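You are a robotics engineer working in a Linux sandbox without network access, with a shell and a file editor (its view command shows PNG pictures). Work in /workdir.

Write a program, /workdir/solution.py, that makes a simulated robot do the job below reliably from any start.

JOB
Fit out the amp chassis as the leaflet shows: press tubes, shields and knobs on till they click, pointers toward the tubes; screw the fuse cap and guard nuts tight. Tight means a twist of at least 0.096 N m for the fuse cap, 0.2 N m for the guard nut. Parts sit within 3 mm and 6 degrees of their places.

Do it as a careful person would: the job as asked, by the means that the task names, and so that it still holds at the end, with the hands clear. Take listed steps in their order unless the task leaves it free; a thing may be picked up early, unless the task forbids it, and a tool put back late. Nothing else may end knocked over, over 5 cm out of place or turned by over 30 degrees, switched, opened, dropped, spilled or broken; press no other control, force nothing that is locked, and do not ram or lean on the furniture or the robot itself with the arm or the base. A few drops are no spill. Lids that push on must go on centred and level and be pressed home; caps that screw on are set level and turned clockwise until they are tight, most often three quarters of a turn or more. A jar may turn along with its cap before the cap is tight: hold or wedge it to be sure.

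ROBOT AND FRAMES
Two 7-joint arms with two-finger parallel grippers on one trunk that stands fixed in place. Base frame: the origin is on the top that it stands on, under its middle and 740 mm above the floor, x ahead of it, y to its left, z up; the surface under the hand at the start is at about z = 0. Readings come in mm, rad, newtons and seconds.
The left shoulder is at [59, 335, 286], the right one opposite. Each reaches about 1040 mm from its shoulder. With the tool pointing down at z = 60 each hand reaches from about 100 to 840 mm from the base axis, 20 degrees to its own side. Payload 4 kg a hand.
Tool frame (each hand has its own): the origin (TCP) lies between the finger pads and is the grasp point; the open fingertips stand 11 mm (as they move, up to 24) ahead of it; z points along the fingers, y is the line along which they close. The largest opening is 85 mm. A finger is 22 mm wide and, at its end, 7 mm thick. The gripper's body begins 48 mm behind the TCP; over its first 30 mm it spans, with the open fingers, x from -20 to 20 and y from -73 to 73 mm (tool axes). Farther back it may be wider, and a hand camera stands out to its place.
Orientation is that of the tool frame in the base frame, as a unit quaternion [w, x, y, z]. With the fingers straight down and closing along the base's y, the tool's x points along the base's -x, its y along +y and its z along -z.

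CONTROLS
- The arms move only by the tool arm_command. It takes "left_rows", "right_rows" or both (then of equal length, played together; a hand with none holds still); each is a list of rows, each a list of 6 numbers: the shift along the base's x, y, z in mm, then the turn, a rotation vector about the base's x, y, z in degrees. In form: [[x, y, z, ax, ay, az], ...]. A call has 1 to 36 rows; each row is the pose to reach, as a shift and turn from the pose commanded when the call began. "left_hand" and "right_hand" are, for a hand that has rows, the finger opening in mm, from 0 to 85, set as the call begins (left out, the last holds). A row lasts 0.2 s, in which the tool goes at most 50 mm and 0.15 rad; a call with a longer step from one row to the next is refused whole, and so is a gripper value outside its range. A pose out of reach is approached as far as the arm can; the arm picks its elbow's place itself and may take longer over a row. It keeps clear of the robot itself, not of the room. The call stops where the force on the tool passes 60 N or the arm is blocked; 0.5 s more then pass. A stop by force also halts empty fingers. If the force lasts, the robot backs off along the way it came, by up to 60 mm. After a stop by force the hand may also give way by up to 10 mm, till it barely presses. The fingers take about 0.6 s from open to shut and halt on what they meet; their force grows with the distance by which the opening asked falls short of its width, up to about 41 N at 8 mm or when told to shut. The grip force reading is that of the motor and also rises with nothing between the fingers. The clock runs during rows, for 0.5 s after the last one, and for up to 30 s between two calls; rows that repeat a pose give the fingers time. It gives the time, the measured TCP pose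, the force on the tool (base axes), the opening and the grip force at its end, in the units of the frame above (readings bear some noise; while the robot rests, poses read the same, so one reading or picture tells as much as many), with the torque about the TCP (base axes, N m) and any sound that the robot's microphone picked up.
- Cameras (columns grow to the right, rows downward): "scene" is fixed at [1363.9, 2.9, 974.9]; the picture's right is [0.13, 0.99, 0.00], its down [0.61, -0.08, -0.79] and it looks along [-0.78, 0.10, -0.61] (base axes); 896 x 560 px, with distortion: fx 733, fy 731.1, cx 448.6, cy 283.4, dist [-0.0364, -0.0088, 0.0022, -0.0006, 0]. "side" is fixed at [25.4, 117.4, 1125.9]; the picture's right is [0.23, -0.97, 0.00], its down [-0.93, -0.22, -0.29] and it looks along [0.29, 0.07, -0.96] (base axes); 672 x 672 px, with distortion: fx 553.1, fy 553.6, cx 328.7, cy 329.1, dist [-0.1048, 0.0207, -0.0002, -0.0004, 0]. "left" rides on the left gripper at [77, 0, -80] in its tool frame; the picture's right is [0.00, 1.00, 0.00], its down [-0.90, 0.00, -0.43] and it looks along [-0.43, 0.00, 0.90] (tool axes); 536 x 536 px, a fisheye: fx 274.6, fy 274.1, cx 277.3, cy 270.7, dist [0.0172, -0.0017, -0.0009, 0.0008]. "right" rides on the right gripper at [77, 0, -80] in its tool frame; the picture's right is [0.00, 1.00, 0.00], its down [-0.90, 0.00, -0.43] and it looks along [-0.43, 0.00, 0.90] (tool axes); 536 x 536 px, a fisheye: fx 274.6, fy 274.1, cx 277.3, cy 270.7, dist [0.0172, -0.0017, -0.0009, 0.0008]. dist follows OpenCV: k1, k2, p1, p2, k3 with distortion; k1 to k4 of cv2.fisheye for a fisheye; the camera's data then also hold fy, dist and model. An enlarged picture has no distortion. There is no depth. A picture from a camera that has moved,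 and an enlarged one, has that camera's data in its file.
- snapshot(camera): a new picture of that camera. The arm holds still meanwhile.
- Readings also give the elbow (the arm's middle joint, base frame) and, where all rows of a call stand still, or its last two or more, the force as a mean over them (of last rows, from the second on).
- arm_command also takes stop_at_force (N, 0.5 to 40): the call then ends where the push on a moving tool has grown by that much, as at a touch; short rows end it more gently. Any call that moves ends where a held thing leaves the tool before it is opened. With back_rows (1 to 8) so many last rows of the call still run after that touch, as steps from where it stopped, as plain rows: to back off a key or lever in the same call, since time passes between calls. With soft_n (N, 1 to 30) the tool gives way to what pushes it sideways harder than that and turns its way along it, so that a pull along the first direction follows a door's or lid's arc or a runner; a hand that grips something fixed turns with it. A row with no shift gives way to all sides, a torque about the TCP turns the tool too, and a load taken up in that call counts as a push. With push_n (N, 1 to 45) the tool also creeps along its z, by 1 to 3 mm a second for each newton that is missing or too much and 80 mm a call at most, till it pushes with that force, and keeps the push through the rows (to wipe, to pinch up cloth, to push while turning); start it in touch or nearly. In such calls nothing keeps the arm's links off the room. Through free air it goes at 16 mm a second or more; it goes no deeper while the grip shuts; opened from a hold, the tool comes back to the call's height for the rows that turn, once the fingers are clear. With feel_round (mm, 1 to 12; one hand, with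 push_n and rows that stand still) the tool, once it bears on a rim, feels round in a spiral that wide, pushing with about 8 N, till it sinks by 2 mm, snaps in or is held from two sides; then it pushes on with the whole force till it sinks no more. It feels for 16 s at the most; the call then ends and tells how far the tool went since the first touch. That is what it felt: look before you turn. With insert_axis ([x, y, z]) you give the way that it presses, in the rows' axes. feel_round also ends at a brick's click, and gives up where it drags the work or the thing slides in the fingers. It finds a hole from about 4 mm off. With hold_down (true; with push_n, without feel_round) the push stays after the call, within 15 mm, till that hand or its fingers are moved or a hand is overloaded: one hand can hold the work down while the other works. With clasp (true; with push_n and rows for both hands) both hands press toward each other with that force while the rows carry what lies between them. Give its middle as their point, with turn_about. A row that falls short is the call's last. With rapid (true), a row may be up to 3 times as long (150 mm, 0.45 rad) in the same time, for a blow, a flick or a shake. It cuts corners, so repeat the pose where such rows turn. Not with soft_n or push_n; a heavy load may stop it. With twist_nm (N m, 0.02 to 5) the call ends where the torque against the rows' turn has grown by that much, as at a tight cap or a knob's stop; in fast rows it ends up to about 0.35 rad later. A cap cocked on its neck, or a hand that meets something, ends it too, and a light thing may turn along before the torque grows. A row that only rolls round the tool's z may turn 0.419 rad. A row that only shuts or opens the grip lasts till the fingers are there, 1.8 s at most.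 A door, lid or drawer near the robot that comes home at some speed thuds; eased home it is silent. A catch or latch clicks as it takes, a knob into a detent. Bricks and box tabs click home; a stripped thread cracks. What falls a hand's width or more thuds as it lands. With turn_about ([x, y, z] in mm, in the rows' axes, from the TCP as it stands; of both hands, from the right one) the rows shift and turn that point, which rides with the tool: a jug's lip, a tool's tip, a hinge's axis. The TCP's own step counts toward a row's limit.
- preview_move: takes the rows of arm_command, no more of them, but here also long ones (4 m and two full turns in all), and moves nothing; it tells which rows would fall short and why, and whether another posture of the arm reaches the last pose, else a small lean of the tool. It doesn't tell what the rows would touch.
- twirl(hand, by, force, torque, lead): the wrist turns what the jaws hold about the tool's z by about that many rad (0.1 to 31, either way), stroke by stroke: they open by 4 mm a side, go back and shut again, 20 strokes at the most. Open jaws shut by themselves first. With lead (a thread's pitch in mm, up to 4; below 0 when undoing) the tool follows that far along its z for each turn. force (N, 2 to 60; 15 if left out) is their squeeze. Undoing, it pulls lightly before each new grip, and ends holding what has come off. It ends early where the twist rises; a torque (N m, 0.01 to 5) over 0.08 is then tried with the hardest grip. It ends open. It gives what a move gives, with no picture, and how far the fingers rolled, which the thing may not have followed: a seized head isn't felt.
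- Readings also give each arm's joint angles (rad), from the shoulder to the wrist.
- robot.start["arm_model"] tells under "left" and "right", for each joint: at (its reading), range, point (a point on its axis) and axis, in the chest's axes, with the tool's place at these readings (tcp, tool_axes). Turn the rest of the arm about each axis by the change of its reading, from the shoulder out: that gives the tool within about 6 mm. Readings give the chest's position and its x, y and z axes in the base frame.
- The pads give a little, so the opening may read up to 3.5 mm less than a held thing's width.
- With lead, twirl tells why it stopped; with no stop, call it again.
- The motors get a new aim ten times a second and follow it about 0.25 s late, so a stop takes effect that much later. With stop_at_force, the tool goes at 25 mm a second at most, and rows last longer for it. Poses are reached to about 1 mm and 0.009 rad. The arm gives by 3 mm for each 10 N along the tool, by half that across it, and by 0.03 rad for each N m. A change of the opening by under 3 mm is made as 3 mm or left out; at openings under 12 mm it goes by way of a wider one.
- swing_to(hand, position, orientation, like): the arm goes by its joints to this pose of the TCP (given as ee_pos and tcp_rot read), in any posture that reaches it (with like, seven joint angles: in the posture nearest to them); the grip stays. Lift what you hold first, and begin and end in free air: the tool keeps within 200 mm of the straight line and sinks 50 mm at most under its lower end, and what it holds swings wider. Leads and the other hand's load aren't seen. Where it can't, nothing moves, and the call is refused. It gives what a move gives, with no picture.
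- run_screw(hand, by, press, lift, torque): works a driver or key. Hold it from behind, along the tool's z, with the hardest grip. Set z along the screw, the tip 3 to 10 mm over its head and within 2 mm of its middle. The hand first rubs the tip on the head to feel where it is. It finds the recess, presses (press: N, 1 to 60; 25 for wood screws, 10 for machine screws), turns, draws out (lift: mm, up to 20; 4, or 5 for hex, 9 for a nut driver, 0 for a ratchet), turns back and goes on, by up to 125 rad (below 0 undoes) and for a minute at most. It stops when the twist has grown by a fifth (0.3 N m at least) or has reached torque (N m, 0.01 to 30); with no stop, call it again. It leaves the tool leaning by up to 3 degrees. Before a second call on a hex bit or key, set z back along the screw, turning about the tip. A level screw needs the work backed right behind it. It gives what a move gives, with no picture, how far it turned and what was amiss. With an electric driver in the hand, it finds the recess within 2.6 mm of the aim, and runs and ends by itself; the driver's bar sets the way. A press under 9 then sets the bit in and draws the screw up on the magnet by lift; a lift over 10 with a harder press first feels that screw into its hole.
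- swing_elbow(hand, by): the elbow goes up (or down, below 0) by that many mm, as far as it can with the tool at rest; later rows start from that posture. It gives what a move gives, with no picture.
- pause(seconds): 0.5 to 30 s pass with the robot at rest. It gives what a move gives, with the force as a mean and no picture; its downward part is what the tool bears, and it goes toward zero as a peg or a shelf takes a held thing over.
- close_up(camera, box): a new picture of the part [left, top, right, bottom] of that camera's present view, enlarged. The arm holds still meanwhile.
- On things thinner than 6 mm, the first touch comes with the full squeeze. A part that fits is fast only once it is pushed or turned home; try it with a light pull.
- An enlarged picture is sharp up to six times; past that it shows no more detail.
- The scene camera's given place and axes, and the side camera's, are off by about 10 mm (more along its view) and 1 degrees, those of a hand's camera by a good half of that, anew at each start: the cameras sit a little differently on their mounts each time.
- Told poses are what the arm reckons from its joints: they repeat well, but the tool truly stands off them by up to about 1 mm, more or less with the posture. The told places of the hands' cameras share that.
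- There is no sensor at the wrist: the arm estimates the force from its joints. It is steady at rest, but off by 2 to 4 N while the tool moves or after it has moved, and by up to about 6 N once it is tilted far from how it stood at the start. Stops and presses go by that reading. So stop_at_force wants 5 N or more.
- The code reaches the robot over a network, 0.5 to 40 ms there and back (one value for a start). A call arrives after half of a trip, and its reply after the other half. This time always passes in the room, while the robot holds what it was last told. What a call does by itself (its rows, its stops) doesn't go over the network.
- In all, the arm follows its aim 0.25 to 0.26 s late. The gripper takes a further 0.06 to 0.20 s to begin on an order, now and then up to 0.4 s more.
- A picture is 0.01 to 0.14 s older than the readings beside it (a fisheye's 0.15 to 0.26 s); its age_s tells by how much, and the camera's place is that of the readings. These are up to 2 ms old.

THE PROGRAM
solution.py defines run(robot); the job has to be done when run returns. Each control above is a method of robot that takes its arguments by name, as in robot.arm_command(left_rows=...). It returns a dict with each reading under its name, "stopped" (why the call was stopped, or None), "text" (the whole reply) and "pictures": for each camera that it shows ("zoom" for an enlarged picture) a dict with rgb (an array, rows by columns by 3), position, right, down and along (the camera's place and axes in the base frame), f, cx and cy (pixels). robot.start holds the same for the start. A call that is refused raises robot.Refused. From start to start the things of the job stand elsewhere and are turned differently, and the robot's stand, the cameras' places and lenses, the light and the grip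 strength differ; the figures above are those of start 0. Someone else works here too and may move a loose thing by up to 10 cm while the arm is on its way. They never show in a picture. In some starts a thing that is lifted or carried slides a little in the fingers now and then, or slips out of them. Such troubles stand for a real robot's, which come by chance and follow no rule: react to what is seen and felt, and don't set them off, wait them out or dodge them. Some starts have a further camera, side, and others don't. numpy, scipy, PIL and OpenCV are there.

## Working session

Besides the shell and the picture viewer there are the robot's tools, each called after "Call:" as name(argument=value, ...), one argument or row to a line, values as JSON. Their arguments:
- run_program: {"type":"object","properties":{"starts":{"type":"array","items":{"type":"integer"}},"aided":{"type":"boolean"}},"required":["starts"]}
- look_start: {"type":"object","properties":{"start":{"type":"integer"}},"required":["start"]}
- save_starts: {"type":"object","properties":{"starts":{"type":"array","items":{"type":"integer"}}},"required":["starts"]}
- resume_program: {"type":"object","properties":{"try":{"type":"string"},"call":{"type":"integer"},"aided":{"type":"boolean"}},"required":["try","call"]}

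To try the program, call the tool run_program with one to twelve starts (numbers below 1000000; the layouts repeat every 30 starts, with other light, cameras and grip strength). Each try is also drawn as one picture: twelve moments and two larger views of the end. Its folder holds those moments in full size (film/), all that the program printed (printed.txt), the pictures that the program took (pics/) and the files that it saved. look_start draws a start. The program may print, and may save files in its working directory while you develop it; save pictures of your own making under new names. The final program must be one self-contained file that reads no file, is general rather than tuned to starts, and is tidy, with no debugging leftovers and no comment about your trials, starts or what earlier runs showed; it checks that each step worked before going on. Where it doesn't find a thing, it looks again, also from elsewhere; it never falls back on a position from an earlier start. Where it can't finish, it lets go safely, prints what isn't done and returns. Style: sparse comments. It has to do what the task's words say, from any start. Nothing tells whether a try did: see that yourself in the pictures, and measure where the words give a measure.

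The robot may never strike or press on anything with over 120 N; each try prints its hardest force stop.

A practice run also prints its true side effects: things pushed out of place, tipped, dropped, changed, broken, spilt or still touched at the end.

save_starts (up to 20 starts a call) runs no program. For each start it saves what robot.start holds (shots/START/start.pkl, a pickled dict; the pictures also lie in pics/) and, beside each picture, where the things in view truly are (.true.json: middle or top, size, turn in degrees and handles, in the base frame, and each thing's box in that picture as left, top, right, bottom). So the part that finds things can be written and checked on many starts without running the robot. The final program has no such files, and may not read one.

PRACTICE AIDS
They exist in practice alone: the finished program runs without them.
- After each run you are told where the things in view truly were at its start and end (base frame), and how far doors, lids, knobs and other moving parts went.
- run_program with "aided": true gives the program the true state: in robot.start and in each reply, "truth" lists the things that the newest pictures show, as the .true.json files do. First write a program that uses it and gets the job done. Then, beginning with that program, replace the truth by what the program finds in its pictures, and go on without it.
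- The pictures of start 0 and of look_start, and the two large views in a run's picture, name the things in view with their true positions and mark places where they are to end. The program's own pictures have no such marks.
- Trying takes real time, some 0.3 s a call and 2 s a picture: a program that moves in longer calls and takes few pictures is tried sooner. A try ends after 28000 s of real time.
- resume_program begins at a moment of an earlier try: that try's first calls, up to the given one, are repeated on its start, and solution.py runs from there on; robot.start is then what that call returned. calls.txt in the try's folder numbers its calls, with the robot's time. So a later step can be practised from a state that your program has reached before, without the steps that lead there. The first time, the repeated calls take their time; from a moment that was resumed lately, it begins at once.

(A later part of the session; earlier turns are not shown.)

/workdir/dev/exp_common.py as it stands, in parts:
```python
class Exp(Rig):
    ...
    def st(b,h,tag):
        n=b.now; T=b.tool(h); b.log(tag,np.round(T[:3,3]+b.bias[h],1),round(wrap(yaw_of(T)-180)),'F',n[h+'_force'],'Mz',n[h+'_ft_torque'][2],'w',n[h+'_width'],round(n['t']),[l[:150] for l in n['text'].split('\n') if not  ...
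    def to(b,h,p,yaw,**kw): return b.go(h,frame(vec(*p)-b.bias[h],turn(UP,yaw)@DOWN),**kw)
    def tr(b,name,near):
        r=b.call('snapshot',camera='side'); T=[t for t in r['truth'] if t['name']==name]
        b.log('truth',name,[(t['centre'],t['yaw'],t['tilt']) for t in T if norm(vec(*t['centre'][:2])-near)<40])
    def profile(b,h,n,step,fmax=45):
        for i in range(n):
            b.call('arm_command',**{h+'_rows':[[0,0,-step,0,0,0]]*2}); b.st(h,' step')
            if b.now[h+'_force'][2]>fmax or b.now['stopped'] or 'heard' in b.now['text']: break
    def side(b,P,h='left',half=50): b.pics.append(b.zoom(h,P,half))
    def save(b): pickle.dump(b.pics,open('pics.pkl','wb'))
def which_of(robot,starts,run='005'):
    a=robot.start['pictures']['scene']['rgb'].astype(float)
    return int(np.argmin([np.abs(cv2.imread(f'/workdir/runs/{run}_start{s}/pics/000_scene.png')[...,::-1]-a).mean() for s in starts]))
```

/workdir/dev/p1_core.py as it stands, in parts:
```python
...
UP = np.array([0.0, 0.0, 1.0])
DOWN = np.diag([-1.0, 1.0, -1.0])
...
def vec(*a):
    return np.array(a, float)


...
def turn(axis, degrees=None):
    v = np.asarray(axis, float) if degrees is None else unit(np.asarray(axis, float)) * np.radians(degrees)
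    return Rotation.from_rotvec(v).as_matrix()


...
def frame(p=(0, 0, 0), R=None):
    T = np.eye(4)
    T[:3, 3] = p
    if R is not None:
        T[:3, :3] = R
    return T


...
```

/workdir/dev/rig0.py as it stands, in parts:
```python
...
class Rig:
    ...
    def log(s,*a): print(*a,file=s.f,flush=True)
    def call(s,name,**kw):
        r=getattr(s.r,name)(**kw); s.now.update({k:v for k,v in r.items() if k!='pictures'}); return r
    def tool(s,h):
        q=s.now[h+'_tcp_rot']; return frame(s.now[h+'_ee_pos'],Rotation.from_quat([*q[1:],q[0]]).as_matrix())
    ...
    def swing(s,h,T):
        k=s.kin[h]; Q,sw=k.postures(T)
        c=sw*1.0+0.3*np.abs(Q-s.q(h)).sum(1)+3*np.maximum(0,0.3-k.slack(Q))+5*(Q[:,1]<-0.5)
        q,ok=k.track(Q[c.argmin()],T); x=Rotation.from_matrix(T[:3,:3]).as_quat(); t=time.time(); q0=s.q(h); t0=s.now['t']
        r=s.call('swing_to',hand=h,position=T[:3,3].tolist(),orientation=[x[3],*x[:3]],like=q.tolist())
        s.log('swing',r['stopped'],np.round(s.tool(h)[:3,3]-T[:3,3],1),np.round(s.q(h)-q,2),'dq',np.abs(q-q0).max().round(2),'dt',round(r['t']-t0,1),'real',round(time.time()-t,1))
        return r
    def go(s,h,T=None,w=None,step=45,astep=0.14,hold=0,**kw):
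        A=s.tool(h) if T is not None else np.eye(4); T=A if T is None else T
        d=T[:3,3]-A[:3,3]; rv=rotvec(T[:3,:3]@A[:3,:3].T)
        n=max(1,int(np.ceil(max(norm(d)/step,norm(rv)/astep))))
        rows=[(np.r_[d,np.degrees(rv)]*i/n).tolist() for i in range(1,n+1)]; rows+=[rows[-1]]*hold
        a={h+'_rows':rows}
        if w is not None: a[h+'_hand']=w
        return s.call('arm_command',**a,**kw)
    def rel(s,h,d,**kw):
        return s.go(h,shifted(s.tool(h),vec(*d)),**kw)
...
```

```bash
cd /workdir; cat dev/p1_core.py; cat dev/p2_cam.py
```

```text
import itertools
import cv2
import numpy as np
from scipy.optimize import least_squares
from scipy.spatial.transform import Rotation

cv2.setNumThreads(1)
UP = np.array([0.0, 0.0, 1.0])
DOWN = np.diag([-1.0, 1.0, -1.0])
HANDS = ("left", "right")


class Trouble(Exception):
    """A step did not work."""


# ---------------------------------------------------------------- frames

def vec(*a):
    return np.array(a, float)


def unit(v):
    return v / (np.linalg.norm(v, axis=-1, keepdims=True) + 1e-12)


def norm(v):
    return np.linalg.norm(v, axis=-1)


def turn(axis, degrees=None):
    v = np.asarray(axis, float) if degrees is None else unit(np.asarray(axis, float)) * np.radians(degrees)
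    return Rotation.from_rotvec(v).as_matrix()


def rotvec(R):
    return Rotation.from_matrix(R).as_rotvec()


def frame(p=(0, 0, 0), R=None):
    T = np.eye(4)
    T[:3, 3] = p
    if R is not None:
        T[:3, :3] = R
    return T


def flat_frame(x, y, yaw, z=0.0):
    return frame((x, y, z), turn(UP, yaw))


def inv(T):
    return frame(-T[:3, :3].T @ T[:3, 3], T[:3, :3].T)


def apply(T, P):
    return np.asarray(P, float) @ T[:3, :3].T + T[:3, 3]


def shifted(T, d):
    return frame(T[:3, 3] + d, T[:3, :3])


def tool_frame(p, z, y):
    z = unit(z)
    y = unit(y - z * (y @ z))
    return frame(p, np.column_stack([np.cross(y, z), y, z]))


def axis_frame(p, z):
    return tool_frame(p, z, np.cross(z, UP) if abs(z[2]) < 0.95 * norm(z) else vec(0, 1, 0))


def angle(a, b):
    return np.degrees(np.arccos(np.clip(np.sum(unit(a) * unit(b), -1), -1, 1)))


def yaw_of(T):
    return np.degrees(np.arctan2(T[1, 0], T[0, 0]))


def wrap(degrees):
    return (degrees + 180.0) % 360.0 - 180.0


def blend(A, B, s):
    return frame(A[:3, 3] + s * (B[:3, 3] - A[:3, 3]), turn(s * rotvec(B[:3, :3] @ A[:3, :3].T)) @ A[:3, :3])


def spin(axis, a):
    """Rotation matrices about the y (1) or z (2) axis for an array of angles."""
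    R = np.zeros(np.shape(a) + (3, 3))
    i, j = (0, 1) if axis == 2 else (2, 0)
    R[..., axis, axis] = 1
    R[..., i, i] = R[..., j, j] = np.cos(a)
    R[..., j, i] = np.sin(a)
    R[..., i, j] = -np.sin(a)
    return R


# ---------------------------------------------------------------- kinematics

class Kinematics:
    """A shoulder-elbow-wrist arm, from the model that the robot tells."""

    def __init__(self, model, chest):
        P = np.array(model["point"] + [model["tcp"]], float) + chest
        A = unit(np.array(model["axis"], float))
        tool = np.array(model["tool_axes"], float).T
        for i in range(7):
            R = turn(-A[i] * model["at"][i])
            P[i + 1:] = (P[i + 1:] - P[i]) @ R.T + P[i]
            A[i + 1:] = A[i + 1:] @ R.T
            tool = R @ tool
        self.kind = np.abs(A).argmax(1)
        self.sign = np.sign(A[np.arange(7), self.kind])
        self.base, self.links, self.tool = P[0], np.diff(P, axis=0), np.round(tool)
        self.shoulder = vec(P[0, 0], P[0, 1], P[1, 2])
        self.upper, self.fore, self.hand = P[3, 2] - P[1, 2], P[5, 2] - P[3, 2], P[7, 2] - P[5, 2]
        self.low, self.high = np.array(model["range"]).T

    def forward(self, q):
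        """Points on the joints and the TCP, joint axes and the tool's axes; q may be a batch."""
        q = np.asarray(q, float)
        R = np.broadcast_to(np.eye(3), q.shape[:-1] + (3, 3))
        P, A = [np.broadcast_to(self.base, q.shape[:-1] + (3,))], []
        for i in range(7):
            A.append(R[..., self.kind[i]] * self.sign[i])
            R = R @ spin(self.kind[i], self.sign[i] * q[..., i])
            P.append(P[-1] + R @ self.links[i])
        return np.stack(P, -2), np.stack(A, -2), R @ self.tool

    def slack(self, q):
        return np.minimum(q - self.low, self.high - q).min(-1)

    def track(self, q, T, rounds=4):
        """The postures nearest to q that put the tool at T."""
        q = np.array(q, float)
        for _ in range(rounds):
            P, A, R = self.forward(q)
            J = np.concatenate([np.cross(A, P[..., 7:, :] - P[..., :7, :]) / 300, A], -1)
            e = np.concatenate([(T[:3, 3] - P[..., 7, :]) / 300,
                                np.cross(R.swapaxes(-1, -2), T[:3, :3].T).sum(-2) / 2], -1)
            q += (J @ np.linalg.solve(J.swapaxes(-1, -2) @ J + 1e-4 * np.eye(6), e[..., None]))[..., 0]
        return q, norm(e) < 0.01

    def postures(self, T, swivels=(0, -20, 20, -40, 40, -60, 60, -80, 80)):
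        """Postures within the joint limits for a tool pose, and how far their elbows swing out."""
        reach = T[:3, 3] - self.hand * T[:3, 2] - self.shoulder
        d = norm(reach)
        along = (self.upper ** 2 - self.fore ** 2 + d * d) / (2 * d)
        if d > self.upper + self.fore - 12 or abs(along) >= self.upper:
            return np.zeros((0, 7)), np.zeros(0)
        n = reach / d
        a = unit(UP - n * n[2])
        s = np.radians(np.array(swivels, float))[:, None]
        elbow = along * n + np.sqrt(self.upper ** 2 - along ** 2) * (a * np.cos(s) + np.cross(n, a) * np.sin(s))
        u, f = unit(elbow), unit(reach - elbow)
        out = []
        for b1, b2 in itertools.product((1, -1), (1, -1)):
            q1, q2 = np.arctan2(b1 * u[:, 1], b1 * u[:, 0]), b1 * np.arccos(u[:, 2])
            R = spin(2, q1) @ spin(1, q2)
            g = np.einsum("nji,nj->ni", R, f)
            q3, q4 = np.arctan2(g[:, 1], g[:, 0]), np.arccos(np.clip(g[:, 2], -1, 1))
            M = (R @ spin(2, q3) @ spin(1, q4)).swapaxes(1, 2) @ T[:3, :3] @ self.tool.T
            q5, q6 = np.arctan2(b2 * M[:, 1, 2], b2 * M[:, 0, 2]), b2 * np.arccos(np.clip(M[:, 2, 2], -1, 1))
            q7 = np.arctan2(b2 * M[:, 2, 1], -b2 * M[:, 2, 0])
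            out.append(np.column_stack([q1, q2, q3, q4, q5, q6, q7]) * self.sign)
        q, swing = np.concatenate(out), np.tile(np.abs(s[:, 0]), 4)
        ok = self.slack(q) > 0.04
        return q[ok], swing[ok]


# ---------------------------------------------------------------- cameras

class View:
    """A picture with its lens and the camera's pose (x right, y down, z ahead)."""

    def __init__(self, picture, tool=None, mount=None):
        self.rgb, self.tool = picture.get("rgb"), tool
        self.model, self.dist = picture.get("model"), picture.get("dist")
        self.f = vec(picture["f"], picture.get("fy", picture["f"]))
        self.c = vec(picture["cx"], picture["cy"])
        if mount is None:
            axes = np.column_stack([picture["right"], picture["down"], picture["along"]])
            self.pose = frame(picture["position"], Rotation.from_matrix(axes).as_matrix())
        else:
            self.pose = tool @ mount

    @property
    def eye(self):
        return self.pose[:3, 3]

    def project(self, P):
        X = (P - self.pose[:3, 3]) @ self.pose[:3, :3]
        if self.model == "fisheye":
            r = norm(X[..., :2])[..., None] + 1e-9
            t = np.arctan2(r, X[..., 2:])
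            x = X[..., :2] / r * t * np.polyval([*self.dist[::-1], 1], t * t)
        else:
            x = X[..., :2] / np.maximum(X[..., 2:], 1.0)
        return x * self.f + self.c

    def ray(self, uv):
        x = (np.asarray(uv, float) - self.c) / self.f
        return unit(np.concatenate([x, np.ones(x.shape[:-1] + (1,))], -1)) @ self.pose[:3, :3].T

    def at_height(self, uv, z):
        d = self.ray(uv)
        return self.eye + d * ((z - self.eye[2]) / d[..., 2])[..., None]

    def inside(self, uv, border=2):
        h, w = self.rgb.shape[:2]
        return (uv[..., 0] > border) & (uv[..., 0] < w - 1 - border) & (uv[..., 1] > border) & (uv[..., 1] < h - 1 - border)

    def sample(self, P, image=None):
        return pixels(self.rgb if image is None else image, self.project(P))


def pixels(image, uv):
    """Bilinear samples of an image at any array of points."""
    flat = np.ascontiguousarray(uv, np.float32).reshape(-1, 2)
    n = len(flat)
    flat = np.concatenate([flat, np.zeros((-n % 1024 or 1024, 2), np.float32)]).reshape(-1, 1024, 2)
    out = cv2.remap(image, flat, None, cv2.INTER_LINEAR, borderMode=cv2.BORDER_REPLICATE)
    return out.reshape((-1,) + image.shape[2:])[:n].reshape(uv.shape[:-1] + image.shape[2:])
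```

```bash
cd /workdir; cat dev/rig0.py; cat dev/exp_common.py; cat dev/show.sh; cat dev/truth.py; cat dev/mont.py
```

```text
import pickle,time
class Rig:
    def __init__(s,robot):
        s.r=robot; s.now=dict(robot.start); st=robot.start
        import pickle
        base=st if 'arm_model' in st and 'left' in st.get('pictures',{}) else pickle.load(open('/workdir/shots/0/start.pkl','rb'))
        s.kin={h:Kinematics(base['arm_model'][h],np.array(base['chest position'])) for h in HANDS}
        s.lens={h:{k:v for k,v in base['pictures'][h].items() if k!='rgb'} for h in HANDS}
        s.mount={h:frame((77,0,-80),np.column_stack([[0,1,0],unit(vec(-.9026,0,-.4305)),unit(vec(-.4305,0,.9026))])) for h in HANDS}
        s.f=open('log.txt','w')
    def log(s,*a): print(*a,file=s.f,flush=True)
    def call(s,name,**kw):
        r=getattr(s.r,name)(**kw); s.now.update({k:v for k,v in r.items() if k!='pictures'}); return r
    def tool(s,h):
        q=s.now[h+'_tcp_rot']; return frame(s.now[h+'_ee_pos'],Rotation.from_quat([*q[1:],q[0]]).as_matrix())
    def q(s,h): return np.array(s.now[h+'_joint angles'])
    def swing(s,h,T):
        k=s.kin[h]; Q,sw=k.postures(T)
        c=sw*1.0+0.3*np.abs(Q-s.q(h)).sum(1)+3*np.maximum(0,0.3-k.slack(Q))+5*(Q[:,1]<-0.5)
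        q,ok=k.track(Q[c.argmin()],T); x=Rotation.from_matrix(T[:3,:3]).as_quat(); t=time.time(); q0=s.q(h); t0=s.now['t']
        r=s.call('swing_to',hand=h,position=T[:3,3].tolist(),orientation=[x[3],*x[:3]],like=q.tolist())
        s.log('swing',r['stopped'],np.round(s.tool(h)[:3,3]-T[:3,3],1),np.round(s.q(h)-q,2),'dq',np.abs(q-q0).max().round(2),'dt',round(r['t']-t0,1),'real',round(time.time()-t,1))
        return r
    def go(s,h,T=None,w=None,step=45,astep=0.14,hold=0,**kw):
        A=s.tool(h) if T is not None else np.eye(4); T=A if T is None else T
        d=T[:3,3]-A[:3,3]; rv=rotvec(T[:3,:3]@A[:3,:3].T)
        n=max(1,int(np.ceil(max(norm(d)/step,norm(rv)/astep))))
        rows=[(np.r_[d,np.degrees(rv)]*i/n).tolist() for i in range(1,n+1)]; rows+=[rows[-1]]*hold
        a={h+'_rows':rows}
        if w is not None: a[h+'_hand']=w
        return s.call('arm_command',**a,**kw)
    def rel(s,h,d,**kw):
        return s.go(h,shifted(s.tool(h),vec(*d)),**kw)
    def zoom(s,h,P,half):
        u,v=View(s.lens[h],s.tool(h),s.mount[h]).project(np.array(P,float))
        u=np.clip(u,half,536-half); v=np.clip(v,half,536-half)
        z=s.call('close_up',camera=h,box=[int(u-half),int(v-half),int(u+half),int(v+half)])['pictures']['zoom']
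        return dict(z,tool=s.tool(h),hand=h,q=s.q(h),w=s.now[h+'_width'])
    def look_pose(s,h,P,d,yaw=0,tilt=0):
        R=turn(UP,yaw)@turn((0,1,0),tilt)@DOWN; M=s.mount[h]
        return frame(np.array(P,float)-R@M[:3,2]*d-R@M[:3,3],R)
class Exp(Rig):
    bias={'left':vec(.25,-.95,.27),'right':vec(.7,.2,-.5)}
    pics=[]
    def st(b,h,tag):
        n=b.now; T=b.tool(h); b.log(tag,np.round(T[:3,3]+b.bias[h],1),round(wrap(yaw_of(T)-180)),'F',n[h+'_force'],'Mz',n[h+'_ft_torque'][2],'w',n[h+'_width'],round(n['t']),[l[:150] for l in n['text'].split('\n') if not l.startswith(('left','right','chest','t:'))] or '')
    def to(b,h,p,yaw,**kw): return b.go(h,frame(vec(*p)-b.bias[h],turn(UP,yaw)@DOWN),**kw)
    def tr(b,name,near):
        r=b.call('snapshot',camera='side'); T=[t for t in r['truth'] if t['name']==name]
        b.log('truth',name,[(t['centre'],t['yaw'],t['tilt']) for t in T if norm(vec(*t['centre'][:2])-near)<40])
    def profile(b,h,n,step,fmax=45):
        for i in range(n):
            b.call('arm_command',**{h+'_rows':[[0,0,-step,0,0,0]]*2}); b.st(h,' step')
            if b.now[h+'_force'][2]>fmax or b.now['stopped'] or 'heard' in b.now['text']: break
    def side(b,P,h='left',half=50): b.pics.append(b.zoom(h,P,half))
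    def save(b): pickle.dump(b.pics,open('pics.pkl','wb'))
def which_of(robot,starts,run='005'):
    a=robot.start['pictures']['scene']['rgb'].astype(float)
    return int(np.argmin([np.abs(cv2.imread(f'/workdir/runs/{run}_start{s}/pics/000_scene.png')[...,::-1]-a).mean() for s in starts]))
#!/bin/bash
# show logs and pictures of the last N run folders
cd /workdir; for d in $(ls -d runs/* | tail -$1); do echo "## $d"; grep -v ^swing $d/log.txt | tr -d ',' ; done; python3 - <<F
import sys,glob,os; sys.path.insert(0,'dev')
import pickle; from mont import mont
L=sum([pickle.load(open(d+'/pics.pkl','rb')) for d in sorted(glob.glob('runs/*'))[-$1:] if os.path.exists(d+'/pics.pkl')],[])
if L: mont([l['rgb'][...,::-1].copy() for l in L],7,270,'view/m1.png',list(range(99)))
F
import json,glob
def truth(s):
    T={}
    for f in sorted(glob.glob(f'/workdir/shots/{s%30}/pics/*.true.json')):
        for t in json.load(open(f))['things']:
            T[(t['name'],tuple(t['centre']))]=t
    return [T[k] for k in sorted(T)]
import sys, cv2, numpy as np
def mont(files, cols, w, out, labels=None):
    ims=[]
    for i,f in enumerate(files):
        im=cv2.imread(f) if isinstance(f,str) else f
        if im is None: continue
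        s=w/im.shape[1]
        im=cv2.resize(im,(w,int(im.shape[0]*s)),interpolation=cv2.INTER_AREA if s<1 else cv2.INTER_CUBIC)
        lab=labels[i] if labels else (f if isinstance(f,str) else '')
        cv2.putText(im,str(lab)[-30:],(4,14),0,0.45,(0,255,255),1)
        ims.append(im)
    h=max(i.shape[0] for i in ims)
    rows=(len(ims)+cols-1)//cols
    M=np.zeros((rows*h,cols*w,3),np.uint8)
    for k,im in enumerate(ims):
        M[(k//cols)*h:(k//cols)*h+im.shape[0],(k%cols)*w:(k%cols+1)*w]=im
    cv2.imwrite(out,M)
if __name__=='__main__':
    mont(sys.argv[4:],int(sys.argv[2]),int(sys.argv[3]),sys.argv[1])
```

View /workdir/start0/pics/000_scene.png

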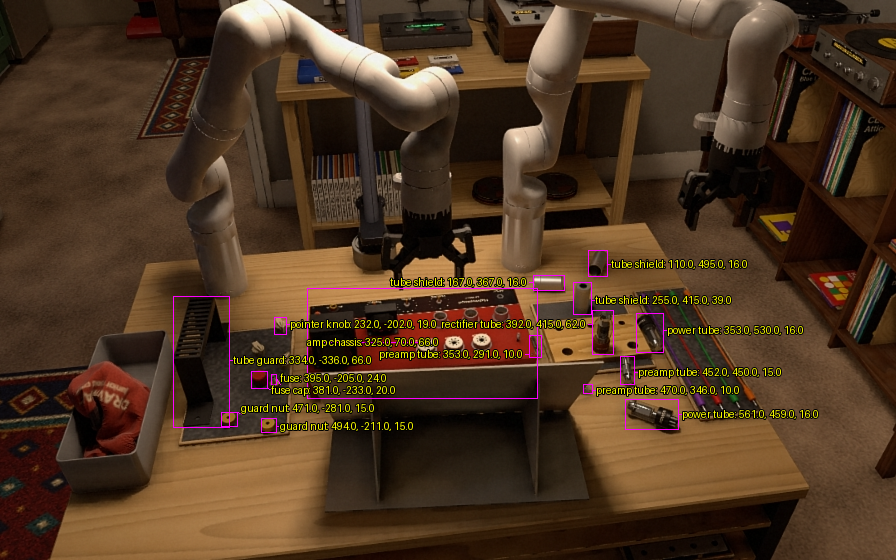

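View /workdir/start0/pics/000_side.png

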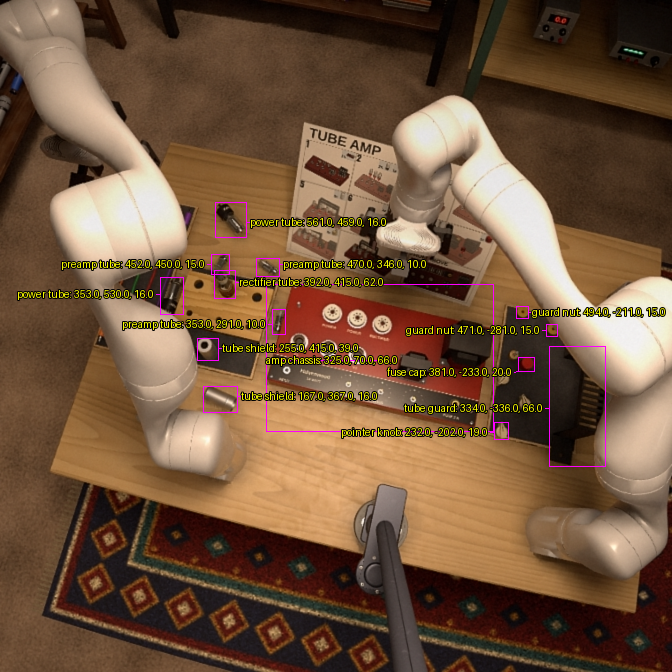

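```bash
cd /workdir; ls view; ls runs/006_start0 runs/006_start0/pics | head -60; cat shots/0/pics/*scene.true.json | head -c 3000; cat solution.py | tail -90
```

```text
m1.png
m2.png
m3.png
runs/006_start0:
calls.txt
film
film.png
log.pkl
log.txt
pics
printed.txt
solution.py

runs/006_start0/pics:
000_left.json
000_left.png
000_right.json
000_right.png
000_scene.json
000_scene.png
000_side.json
000_side.png
002_zoom.json
002_zoom.png
004_zoom.json
004_zoom.png
007_zoom.json
007_zoom.png
009_zoom.json
009_zoom.png
011_zoom.json
011_zoom.png
014_zoom.json
014_zoom.png
016_zoom.json
016_zoom.png
018_zoom.json
018_zoom.png
021_zoom.json
021_zoom.png
023_zoom.json
023_zoom.png
026_zoom.json
026_zoom.png
028_zoom.json
028_zoom.png
030_zoom.json
030_zoom.png
033_zoom.json
033_zoom.png
035_zoom.json
035_zoom.png
038_zoom.json
038_zoom.png
041_zoom.json
041_zoom.png
043_zoom.json
043_zoom.png
046_zoom.json
046_zoom.png
049_zoom.json
049_zoom.png
051_zoom.json
{"time_s": 0.0, "things": [{"name": "amp chassis", "centre": [325.0, 70.0, 66.0], "size": [420.0, 210.0, 132.0], "yaw": -90.0, "tilt": 0, "foot_top_z": [0.0, 132.0], "box": [307, 288, 537, 398]}, {"name": "tube guard", "centre": [334.0, -336.0, 66.0], "size": [276.0, 46.0, 115.0], "yaw": 179.0, "tilt": 0, "foot_top_z": [8.0, 123.0], "box": [173, 296, 229, 427]}, {"name": "fuse", "centre": [395.0, -205.0, 24.0], "size": [6.0, 6.0, 32.0], "yaw": -90.0, "tilt": 0, "foot_top_z": [8.0, 40.0], "box": [271, 374, 276, 384]}, {"name": "rectifier tube", "centre": [392.0, 415.0, 62.0], "size": [38.0, 38.0, 103.0], "yaw": -90.0, "tilt": 0, "foot_top_z": [10.0, 113.0], "box": [592, 310, 613, 354]}, {"name": "power tube", "centre": [353.0, 530.0, 16.0], "size": [33.0, 33.0, 94.0], "yaw": 84.0, "tilt": 93, "foot_top_z": [-8.0, 40.0], "box":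 [636, 313, 663, 352]}, {"name": "power tube", "centre": [561.0, 459.0, 16.0], "size": [33.0, 33.0, 94.0], "yaw": -36.0, "tilt": 93, "foot_top_z": [-9.0, 41.0], "box": [625, 399, 678, 429]}, {"name": "guard nut", "centre": [494.0, -211.0, 15.0], "size": [25.0, 25.0, 13.0], "yaw": 113.0, "tilt": 0, "foot_top_z": [8.0, 21.0], "box": [261, 418, 276, 432]}, {"name": "guard nut", "centre": [471.0, -281.0, 15.0], "size": [25.0, 25.0, 13.0], "yaw": -170.0, "tilt": 0, "foot_top_z": [8.0, 21.0], "box": [221, 412, 237, 426]}, {"name": "preamp tube", "centre": [470.0, 346.0, 10.0], "size": [21.0, 21.0, 59.0], "yaw": -24.0, "tilt": 91, "foot_top_z": [-3.0, 23.0], "box": [583, 384, 592, 393]}, {"name": "preamp tube", "centre": [452.0, 450.0, 15.0], "size": [21.0, 21.0, 59.0], "yaw": -72.0, "tilt": 107, "foot_top_z": [-7.0, 38.0], "box": [620, 356, 634, 384]}, {"name": "preamp tube", "centre": [353.0, 291.0, 10.0], "size": [21.0, 21.0, 59.0], "yaw": -88.0, "tilt": 89, "foot_top_z": [-5.0, 25.0], "box": [529, 335, 541, 357]}, {"name": "tube shield", "centre": [110.0, 495.0, 16.0], "size": [32.0, 32.0, 62.0], "yaw": 150.0, "tilt": 90, "foot_top_z": [0.0, 32.0], "box": [588, 250, 607, 276]}, {"name": "tube shield", "centre": [255.0, 415.0, 39.0], "size": [32.0, 32.0, 62.0], "yaw": -90.0, "tilt": 0, "foot_top_z": [8.0, 71.0], "box": [573, 282, 591, 314]}, {"name": "tube shield", "centre": [167.0, 367.0, 16.0], "size": [32.0, 32.0, 62.0], "yaw": 79.0, "tilt": 90, "foot_top_z": [0.0, 32.0], "box": [533, 275, 564, 290]}, {"name": "fuse cap", "centre": [381.0, -233.0, 20.0], "size": [24.0, 24.0, 23.0], "yaw": -90.0, "tilt": 0, "foot_top_z": [8.0, 31.0], "box": [251, 371, 267, 388]}, {"name": "pointer knob", "centre": [232.0, -202.0, 19.0], "size": [23.0, 32.0, 21.0], "yaw": -73.0, "tilt": 0,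 "foot_top_z": [8.0, 29.0], "box": [274, 317, 286, 334]}]}    def __init__(s,robot):
        s.r=robot; s.now=dict(robot.start); st=robot.start
        import pickle
        base=st if 'arm_model' in st and 'left' in st.get('pictures',{}) else pickle.load(open('/workdir/shots/0/start.pkl','rb'))
        s.kin={h:Kinematics(base['arm_model'][h],np.array(base['chest position'])) for h in HANDS}
        s.lens={h:{k:v for k,v in base['pictures'][h].items() if k!='rgb'} for h in HANDS}
        s.mount={h:frame((77,0,-80),np.column_stack([[0,1,0],unit(vec(-.9026,0,-.4305)),unit(vec(-.4305,0,.9026))])) for h in HANDS}
        s.f=open('log.txt','w')
    def log(s,*a): print(*a,file=s.f,flush=True)
    def call(s,name,**kw):
        r=getattr(s.r,name)(**kw); s.now.update({k:v for k,v in r.items() if k!='pictures'}); return r
    def tool(s,h):
        q=s.now[h+'_tcp_rot']; return frame(s.now[h+'_ee_pos'],Rotation.from_quat([*q[1:],q[0]]).as_matrix())
    def q(s,h): return np.array(s.now[h+'_joint angles'])
    def swing(s,h,T):
        k=s.kin[h]; Q,sw=k.postures(T)
        c=sw*1.0+0.3*np.abs(Q-s.q(h)).sum(1)+3*np.maximum(0,0.3-k.slack(Q))+5*(Q[:,1]<-0.5)
        q,ok=k.track(Q[c.argmin()],T); x=Rotation.from_matrix(T[:3,:3]).as_quat(); t=time.time(); q0=s.q(h); t0=s.now['t']
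        r=s.call('swing_to',hand=h,position=T[:3,3].tolist(),orientation=[x[3],*x[:3]],like=q.tolist())
        s.log('swing',r['stopped'],np.round(s.tool(h)[:3,3]-T[:3,3],1),np.round(s.q(h)-q,2),'dq',np.abs(q-q0).max().round(2),'dt',round(r['t']-t0,1),'real',round(time.time()-t,1))
        return r
    def go(s,h,T=None,w=None,step=45,astep=0.14,hold=0,**kw):
        A=s.tool(h) if T is not None else np.eye(4); T=A if T is None else T
        d=T[:3,3]-A[:3,3]; rv=rotvec(T[:3,:3]@A[:3,:3].T)
        n=max(1,int(np.ceil(max(norm(d)/step,norm(rv)/astep))))
        rows=[(np.r_[d,np.degrees(rv)]*i/n).tolist() for i in range(1,n+1)]; rows+=[rows[-1]]*hold
        a={h+'_rows':rows}
        if w is not None: a[h+'_hand']=w
        return s.call('arm_command',**a,**kw)
    def rel(s,h,d,**kw):
        return s.go(h,shifted(s.tool(h),vec(*d)),**kw)
    def zoom(s,h,P,half):
        u,v=View(s.lens[h],s.tool(h),s.mount[h]).project(np.array(P,float))
        u=np.clip(u,half,536-half); v=np.clip(v,half,536-half)
        z=s.call('close_up',camera=h,box=[int(u-half),int(v-half),int(u+half),int(v+half)])['pictures']['zoom']
        return dict(z,tool=s.tool(h),hand=h,q=s.q(h),w=s.now[h+'_width'])
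    def look_pose(s,h,P,d,yaw=0,tilt=0):
        R=turn(UP,yaw)@turn((0,1,0),tilt)@DOWN; M=s.mount[h]
        return frame(np.array(P,float)-R@M[:3,2]*d-R@M[:3,3],R)
class Exp(Rig):
    bias={'left':vec(.25,-.95,.27),'right':vec(.7,.2,-.5)}
    pics=[]
    def st(b,h,tag):
        n=b.now; T=b.tool(h); b.log(tag,np.round(T[:3,3]+b.bias[h],1),round(wrap(yaw_of(T)-180)),'F',n[h+'_force'],'Mz',n[h+'_ft_torque'][2],'w',n[h+'_width'],round(n['t']),[l[:150] for l in n['text'].split('\n') if not l.startswith(('left','right','chest','t:'))] or '')
    def to(b,h,p,yaw,**kw): return b.go(h,frame(vec(*p)-b.bias[h],turn(UP,yaw)@DOWN),**kw)
    def tr(b,name,near):
        r=b.call('snapshot',camera='side'); T=[t for t in r['truth'] if t['name']==name]
        b.log('truth',name,[(t['centre'],t['yaw'],t['tilt']) for t in T if norm(vec(*t['centre'][:2])-near)<40])
    def profile(b,h,n,step,fmax=45):
        for i in range(n):
            b.call('arm_command',**{h+'_rows':[[0,0,-step,0,0,0]]*2}); b.st(h,' step')
            if b.now[h+'_force'][2]>fmax or b.now['stopped'] or 'heard' in b.now['text']: break
    def side(b,P,h='left',half=50): b.pics.append(b.zoom(h,P,half))
    def save(b): pickle.dump(b.pics,open('pics.pkl','wb'))
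def which_of(robot,starts,run='005'):
    a=robot.start['pictures']['scene']['rgb'].astype(float)
    return int(np.argmin([np.abs(cv2.imread(f'/workdir/runs/{run}_start{s}/pics/000_scene.png')[...,::-1]-a).mean() for s in starts]))
def run(robot):
    b=Exp(robot); h='right'; ch=vec(324.5,70)
    which=which_of(robot,(0,30,60))
    def carry(name,src,zg,w,dst,zs,yaw,yaw2,hi=230):
        b.log('=====',name)
        b.to(h,(*src,hi),yaw,w=w); b.to(h,(*src,zg),yaw,hold=1); b.go(h,w=0,hold=4); b.st(h,'grip'); b.to(h,(*src,hi),yaw)
        b.side(apply(b.tool(h),(0,0,20)),h,60)
        b.to(h,(*dst,hi),yaw2); b.to(h,(*dst,zs),yaw2,hold=1); b.st(h,'above')
        b.rel(h,(0,0,-40),step=2,stop_at_force=6); b.st(h,'touch')
    def leave(name,w,dst):
        b.go(h,w=w,hold=3); b.rel(h,(0,0,70)); b.tr(name,dst); b.side((*dst,65),h,60)
    def strokes(n,a0,a1,w,push):
        for i in range(n):
            b.call('arm_command',right_rows=[[0,0,0,0,0,(a1-a0)*k/6] for k in range(1,7)],push_n=push,twist_nm=0.3); b.st(h,' turn')
            if b.now['stopped']: break
            T=b.tool(h); b.go(h,w=w,hold=2); b.to(h,T[:3,3]+b.bias[h],a0,astep=.3); b.go(h,w=0,hold=3)
    b.swing(h,frame((330,-250,260),turn(UP,-90)@DOWN))
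    if which==0:
        carry('guard',(334,-336),130,70,ch+(59,62),130+45+26,-1,-91+1,280); leave('tube guard',70,ch+(59,62))
        b.rel(h,(0,0,40))
        carry('nut',(494,-211),36,40,ch+(59,184),36+66+6,-90,-65,260)
        strokes(24,-90+25,-90-25,35,5); leave('guard nut',35,ch+(59,184))
    if which==1:
        carry('fuse',(395,-205),54,25,ch+(-71,-160),54+66+6,-90,-90); b.profile(h,3,1,10); leave('fuse',25,ch+(-71,-160))
        carry('cap',(381,-233),38,40,ch+(-71,-160),38+72+6,-90,-45)
        strokes(10,-90+45,-90-45,35,5); leave('fuse cap',35,ch+(-71,-160))
        carry('nut',(494,-211),36,40,ch+(59,184),36+66+6,-90,-90,260)
        b.call('twirl',hand=h,by=20,force=20,torque=0.25,lead=1); b.st(h,'twirl'); leave('guard nut',35,ch+(59,184))
    if which==2:
        for src,py,dst,dy in (((232,-202),17,(-77,50),0),((299,-241),30,(-77,-15),15)):
            src=vec(*src)-2*vec(np.cos(np.radians(py)),np.sin(np.radians(py)))
            carry('knob',src,35,40,ch+dst,35+62+6,py-180,-180+dy); b.profile(h,16,1.5,40); leave('pointer knob',40,ch+dst)
    b.save()
```

```bash
cd /workdir; cat > dev/e10.py <<'EOF'
def run(robot):
    b=Exp(robot); h='right'; ch=vec(324.5,70)
    which=which_of(robot,(0,30,60))
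    def carry(name,src,zg,w,dst,zs,yaw,yaw2,hi=230):
        b.log('=====',name)
        b.to(h,(*src,hi),yaw,w=w); b.to(h,(*src,zg),yaw,hold=1); b.go(h,w=0,hold=4); b.st(h,'grip'); b.to(h,(*src,hi),yaw)
        b.to(h,(*dst,hi),yaw2); b.to(h,(*dst,zs),yaw2,hold=1); b.st(h,'above')
        b.rel(h,(0,0,-40),step=2,stop_at_force=6); b.st(h,'touch')
    def leave(name,w,dst):
        b.go(h,w=w,hold=3); b.rel(h,(0,0,70)); b.tr(name,dst); b.side((*dst,65),h,60)
    if which<2:
        b.swing(h,frame((330,-250,260),turn(UP,-90)@DOWN))
    if which==0:
        carry('guard',(334,-336),130,70,ch+(59,62),130+45+26,-1,-91+1,280); leave('tube guard',70,ch+(59,62))
        b.rel(h,(0,0,40))
        carry('nut',(494,-211),30,40,ch+(59,184),30+66+6,-90,-90,260)
        b.go(h,w=35,hold=3); b.rel(h,(0,0,6)); b.st(h,'up')
        for i in range(5):
            b.call('twirl',hand=h,by=0.8,force=20,torque=0.25,lead=1); b.st(h,'twirl'); b.log(b.now['text'][:600]); b.tr('guard nut',ch+(59,184))
            T=b.tool(h); b.to(h,T[:3,3]+b.bias[h],-90+20,astep=.3)
        leave('guard nut',35,ch+(59,184))
    if which==1:
        carry('fuse',(395,-205),54,25,ch+(-71,-160),54+66+6,-90,-90); b.profile(h,3,1,10); leave('fuse',25,ch+(-71,-160))
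        carry('cap',(381,-233),38,40,ch+(-71,-160),38+72+6,-90,-45)
        for i in range(4):
            b.call('twirl',hand=h,by=8,force=20,torque=0.12,lead=1); b.st(h,'twirl'); b.tr('fuse cap',ch+(-71,-160))
            if b.now['stopped']: break
        leave('fuse cap',35,ch+(-71,-160))
        carry('nut',(494,-211),36,40,ch+(59,184),36+66+6,-90,-90,260)
        for i in range(6):
            b.call('twirl',hand=h,by=20,force=20,torque=0.25,lead=1); b.st(h,'twirl'); b.tr('guard nut',ch+(59,184))
            if b.now['stopped']: break
        leave('guard nut',35,ch+(59,184))
    if which==2:
        h='left'
        b.swing(h,frame((255,415,260),turn(UP,90)@DOWN))
        carry('shield',(255,415),70,50,ch+(-15,165),70+66+8,90,90); b.profile(h,14,1.5,45); leave('tube shield',50,ch+(-15,165))
    b.save()
EOF
cat dev/p1_core.py dev/p2_cam.py dev/rig0.py dev/exp_common.py dev/e10.py > solution.py
```

```text
(no output)
```

Call:
run_program(
  starts=[0,30,60],
  aided=true,
)

```text
start 0: the program ran to its end; ended at 90 s after 41 calls; force stops 0; side effects: none; picture: runs/010_start0/film.png
truly, at the start (base frame, mm): amp chassis middle [325.0, 70.0, 66.0], turned -90.0 degrees; tube guard middle [334.0, -336.0, 66.0], turned 179.0 degrees; fuse middle [395.0, -205.0, 24.0], turned -90.0 degrees; rectifier tube middle [392.0, 415.0, 62.0], turned -90.0 degrees; power tube middle [353.0, 530.0, 16.0], turned 84.0 degrees; power tube middle [561.0, 459.0, 16.0], turned -36.0 degrees; guard nut middle [494.0, -211.0, 15.0], turned 113.0 degrees; guard nut middle [471.0, -281.0, 15.0], turned -170.0 degrees; preamp tube middle [470.0, 346.0, 10.0], turned -24.0 degrees; preamp tube middle [452.0, 450.0, 15.0], turned -72.0 degrees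; preamp tube middle [353.0, 291.0, 10.0], turned -88.0 degrees; tube shield middle [110.0, 495.0, 16.0], turned 150.0 degrees; tube shield middle [255.0, 415.0, 39.0], turned -90.0 degrees; tube shield middle [167.0, 367.0, 16.0], turned 79.0 degrees; fuse cap middle [381.0, -233.0, 20.0], turned -90.0 degrees; pointer knob middle [232.0, -202.0, 19.0], turned -73.0 degrees
truly, at the end (base frame, mm): amp chassis middle [325.0, 70.0, 66.0], turned -90.0 degrees; tube guard middle [382.0, 131.0, 112.0], turned 90.0 degrees; fuse middle [395.0, -205.0, 24.0], turned -90.0 degrees; rectifier tube middle [392.0, 415.0, 62.0], turned -90.0 degrees; power tube middle [353.0, 530.0, 16.0], turned 84.0 degrees; power tube middle [561.0, 459.0, 16.0], turned -36.0 degrees; guard nut middle [383.0, 254.0, 69.0], turned -132.0 degrees; guard nut middle [471.0, -281.0, 15.0], turned -169.0 degrees; preamp tube middle [470.0, 346.0, 10.0], turned -24.0 degrees; preamp tube middle [452.0, 450.0, 15.0], turned -72.0 degrees; preamp tube middle [353.0, 291.0, 10.0], turned -88.0 degrees; tube shield middle [110.0, 495.0, 16.0], turned 150.0 degrees; tube shield middle [255.0, 415.0, 39.0], turned -90.0 degrees; tube shield middle [167.0, 367.0, 16.0], turned 79.0 degrees; fuse cap middle [381.0, -233.0, 20.0], turned -89.0 degrees; pointer knob middle [232.0, -202.0, 19.0], turned -73.0 degrees

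start 30: the program ran to its end; ended at 369 s after 57 calls; force stops 0; side effects: none; picture: runs/010_start30/film.png
truly, at the start (base frame, mm): amp chassis middle [325.0, 70.0, 66.0], turned -90.0 degrees; tube guard middle [334.0, -336.0, 66.0], turned 179.0 degrees; fuse middle [395.0, -205.0, 24.0], turned -90.0 degrees; rectifier tube middle [392.0, 415.0, 62.0], turned -90.0 degrees; power tube middle [353.0, 530.0, 16.0], turned 84.0 degrees; power tube middle [561.0, 459.0, 16.0], turned -36.0 degrees; guard nut middle [494.0, -211.0, 15.0], turned 113.0 degrees; guard nut middle [471.0, -281.0, 15.0], turned -170.0 degrees; preamp tube middle [470.0, 346.0, 10.0], turned -24.0 degrees; preamp tube middle [452.0, 450.0, 15.0], turned -72.0 degrees; preamp tube middle [353.0, 291.0, 10.0], turned -88.0 degrees; tube shield middle [110.0, 495.0, 16.0], turned 150.0 degrees; tube shield middle [255.0, 415.0, 39.0], turned -90.0 degrees; tube shield middle [167.0, 367.0, 16.0], turned 79.0 degrees; fuse cap middle [381.0, -233.0, 20.0], turned -90.0 degrees; pointer knob middle [232.0, -202.0, 19.0], turned -73.0 degrees
truly, at the end (base frame, mm): amp chassis middle [325.0, 70.0, 66.0], turned -90.0 degrees; tube guard middle [333.0, -337.0, 66.0], turned 179.0 degrees; rectifier tube middle [392.0, 415.0, 62.0], turned -90.0 degrees; power tube middle [353.0, 530.0, 16.0], turned 84.0 degrees; power tube middle [561.0, 459.0, 16.0], turned -36.0 degrees; guard nut middle [383.0, 254.0, 63.0], turned 117.0 degrees; guard nut middle [470.0, -281.0, 15.0], turned -169.0 degrees; preamp tube middle [470.0, 346.0, 10.0], turned -24.0 degrees; preamp tube middle [452.0, 450.0, 15.0], turned -72.0 degrees; preamp tube middle [353.0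, 291.0, 10.0], turned -88.0 degrees; tube shield middle [110.0, 495.0, 16.0], turned 150.0 degrees; tube shield middle [255.0, 415.0, 39.0], turned -90.0 degrees; tube shield middle [167.0, 367.0, 16.0], turned 79.0 degrees; fuse cap middle [253.0, -90.0, 80.0], turned -39.0 degrees; pointer knob middle [231.0, -204.0, 19.0], turned -73.0 degrees; pointer knob middle [298.0, -242.0, 19.0], turned -60.0 degrees

start 60: the program ran to its end; ended at 41 s after 20 calls; force stops 0; side effects: none; picture: runs/010_start60/film.png
truly, at the start (base frame, mm): amp chassis middle [325.0, 70.0, 66.0], turned -90.0 degrees; tube guard middle [334.0, -336.0, 66.0], turned 179.0 degrees; rectifier tube middle [392.0, 415.0, 62.0], turned -90.0 degrees; power tube middle [353.0, 530.0, 16.0], turned 84.0 degrees; power tube middle [561.0, 459.0, 16.0], turned -36.0 degrees; guard nut middle [494.0, -211.0, 15.0], turned 113.0 degrees; guard nut middle [471.0, -281.0, 15.0], turned -170.0 degrees; preamp tube middle [470.0, 346.0, 10.0], turned -24.0 degrees; preamp tube middle [452.0, 450.0, 15.0], turned -72.0 degrees; preamp tube middle [353.0, 291.0, 10.0], turned -88.0 degrees; tube shield middle [110.0, 495.0, 16.0], turned 150.0 degrees; tube shield middle [255.0, 415.0, 39.0], turned -90.0 degrees; tube shield middle [167.0, 367.0, 16.0], turned 79.0 degrees; fuse cap middle [381.0, -233.0, 20.0], turned -90.0 degrees; pointer knob middle [232.0, -202.0, 19.0], turned -73.0 degrees; pointer knob middle [299.0, -241.0, 19.0], turned -60.0 degrees
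truly, at the end (base frame, mm): amp chassis middle [325.0, 70.0, 66.0], turned -90.0 degrees; tube guard middle [334.0, -336.0, 66.0], turned 179.0 degrees; rectifier tube middle [392.0, 415.0, 62.0], turned -90.0 degrees; power tube middle [353.0, 530.0, 16.0], turned 84.0 degrees; power tube middle [561.0, 459.0, 16.0], turned -36.0 degrees; guard nut middle [494.0, -211.0, 15.0], turned 113.0 degrees; guard nut middle [471.0, -281.0, 15.0], turned -170.0 degrees; preamp tube middle [470.0, 346.0, 10.0], turned -24.0 degrees; preamp tube middle [452.0, 450.0, 15.0], turned -72.0 degrees; preamp tube middle [353.0, 291.0, 10.0], turned -88.0 degrees; tube shield middle [110.0, 495.0, 16.0], turned 150.0 degrees; tube shield middle [309.0, 235.0, 86.0], turned -95.0 degrees; tube shield middle [167.0, 367.0, 16.0], turned 79.0 degrees; fuse cap middle [381.0, -233.0, 20.0], turned -90.0 degrees; pointer knob middle [232.0, -202.0, 19.0], turned -73.0 degrees; pointer knob middle [299.0, -241.0, 19.0], turned -60.0 degrees
```

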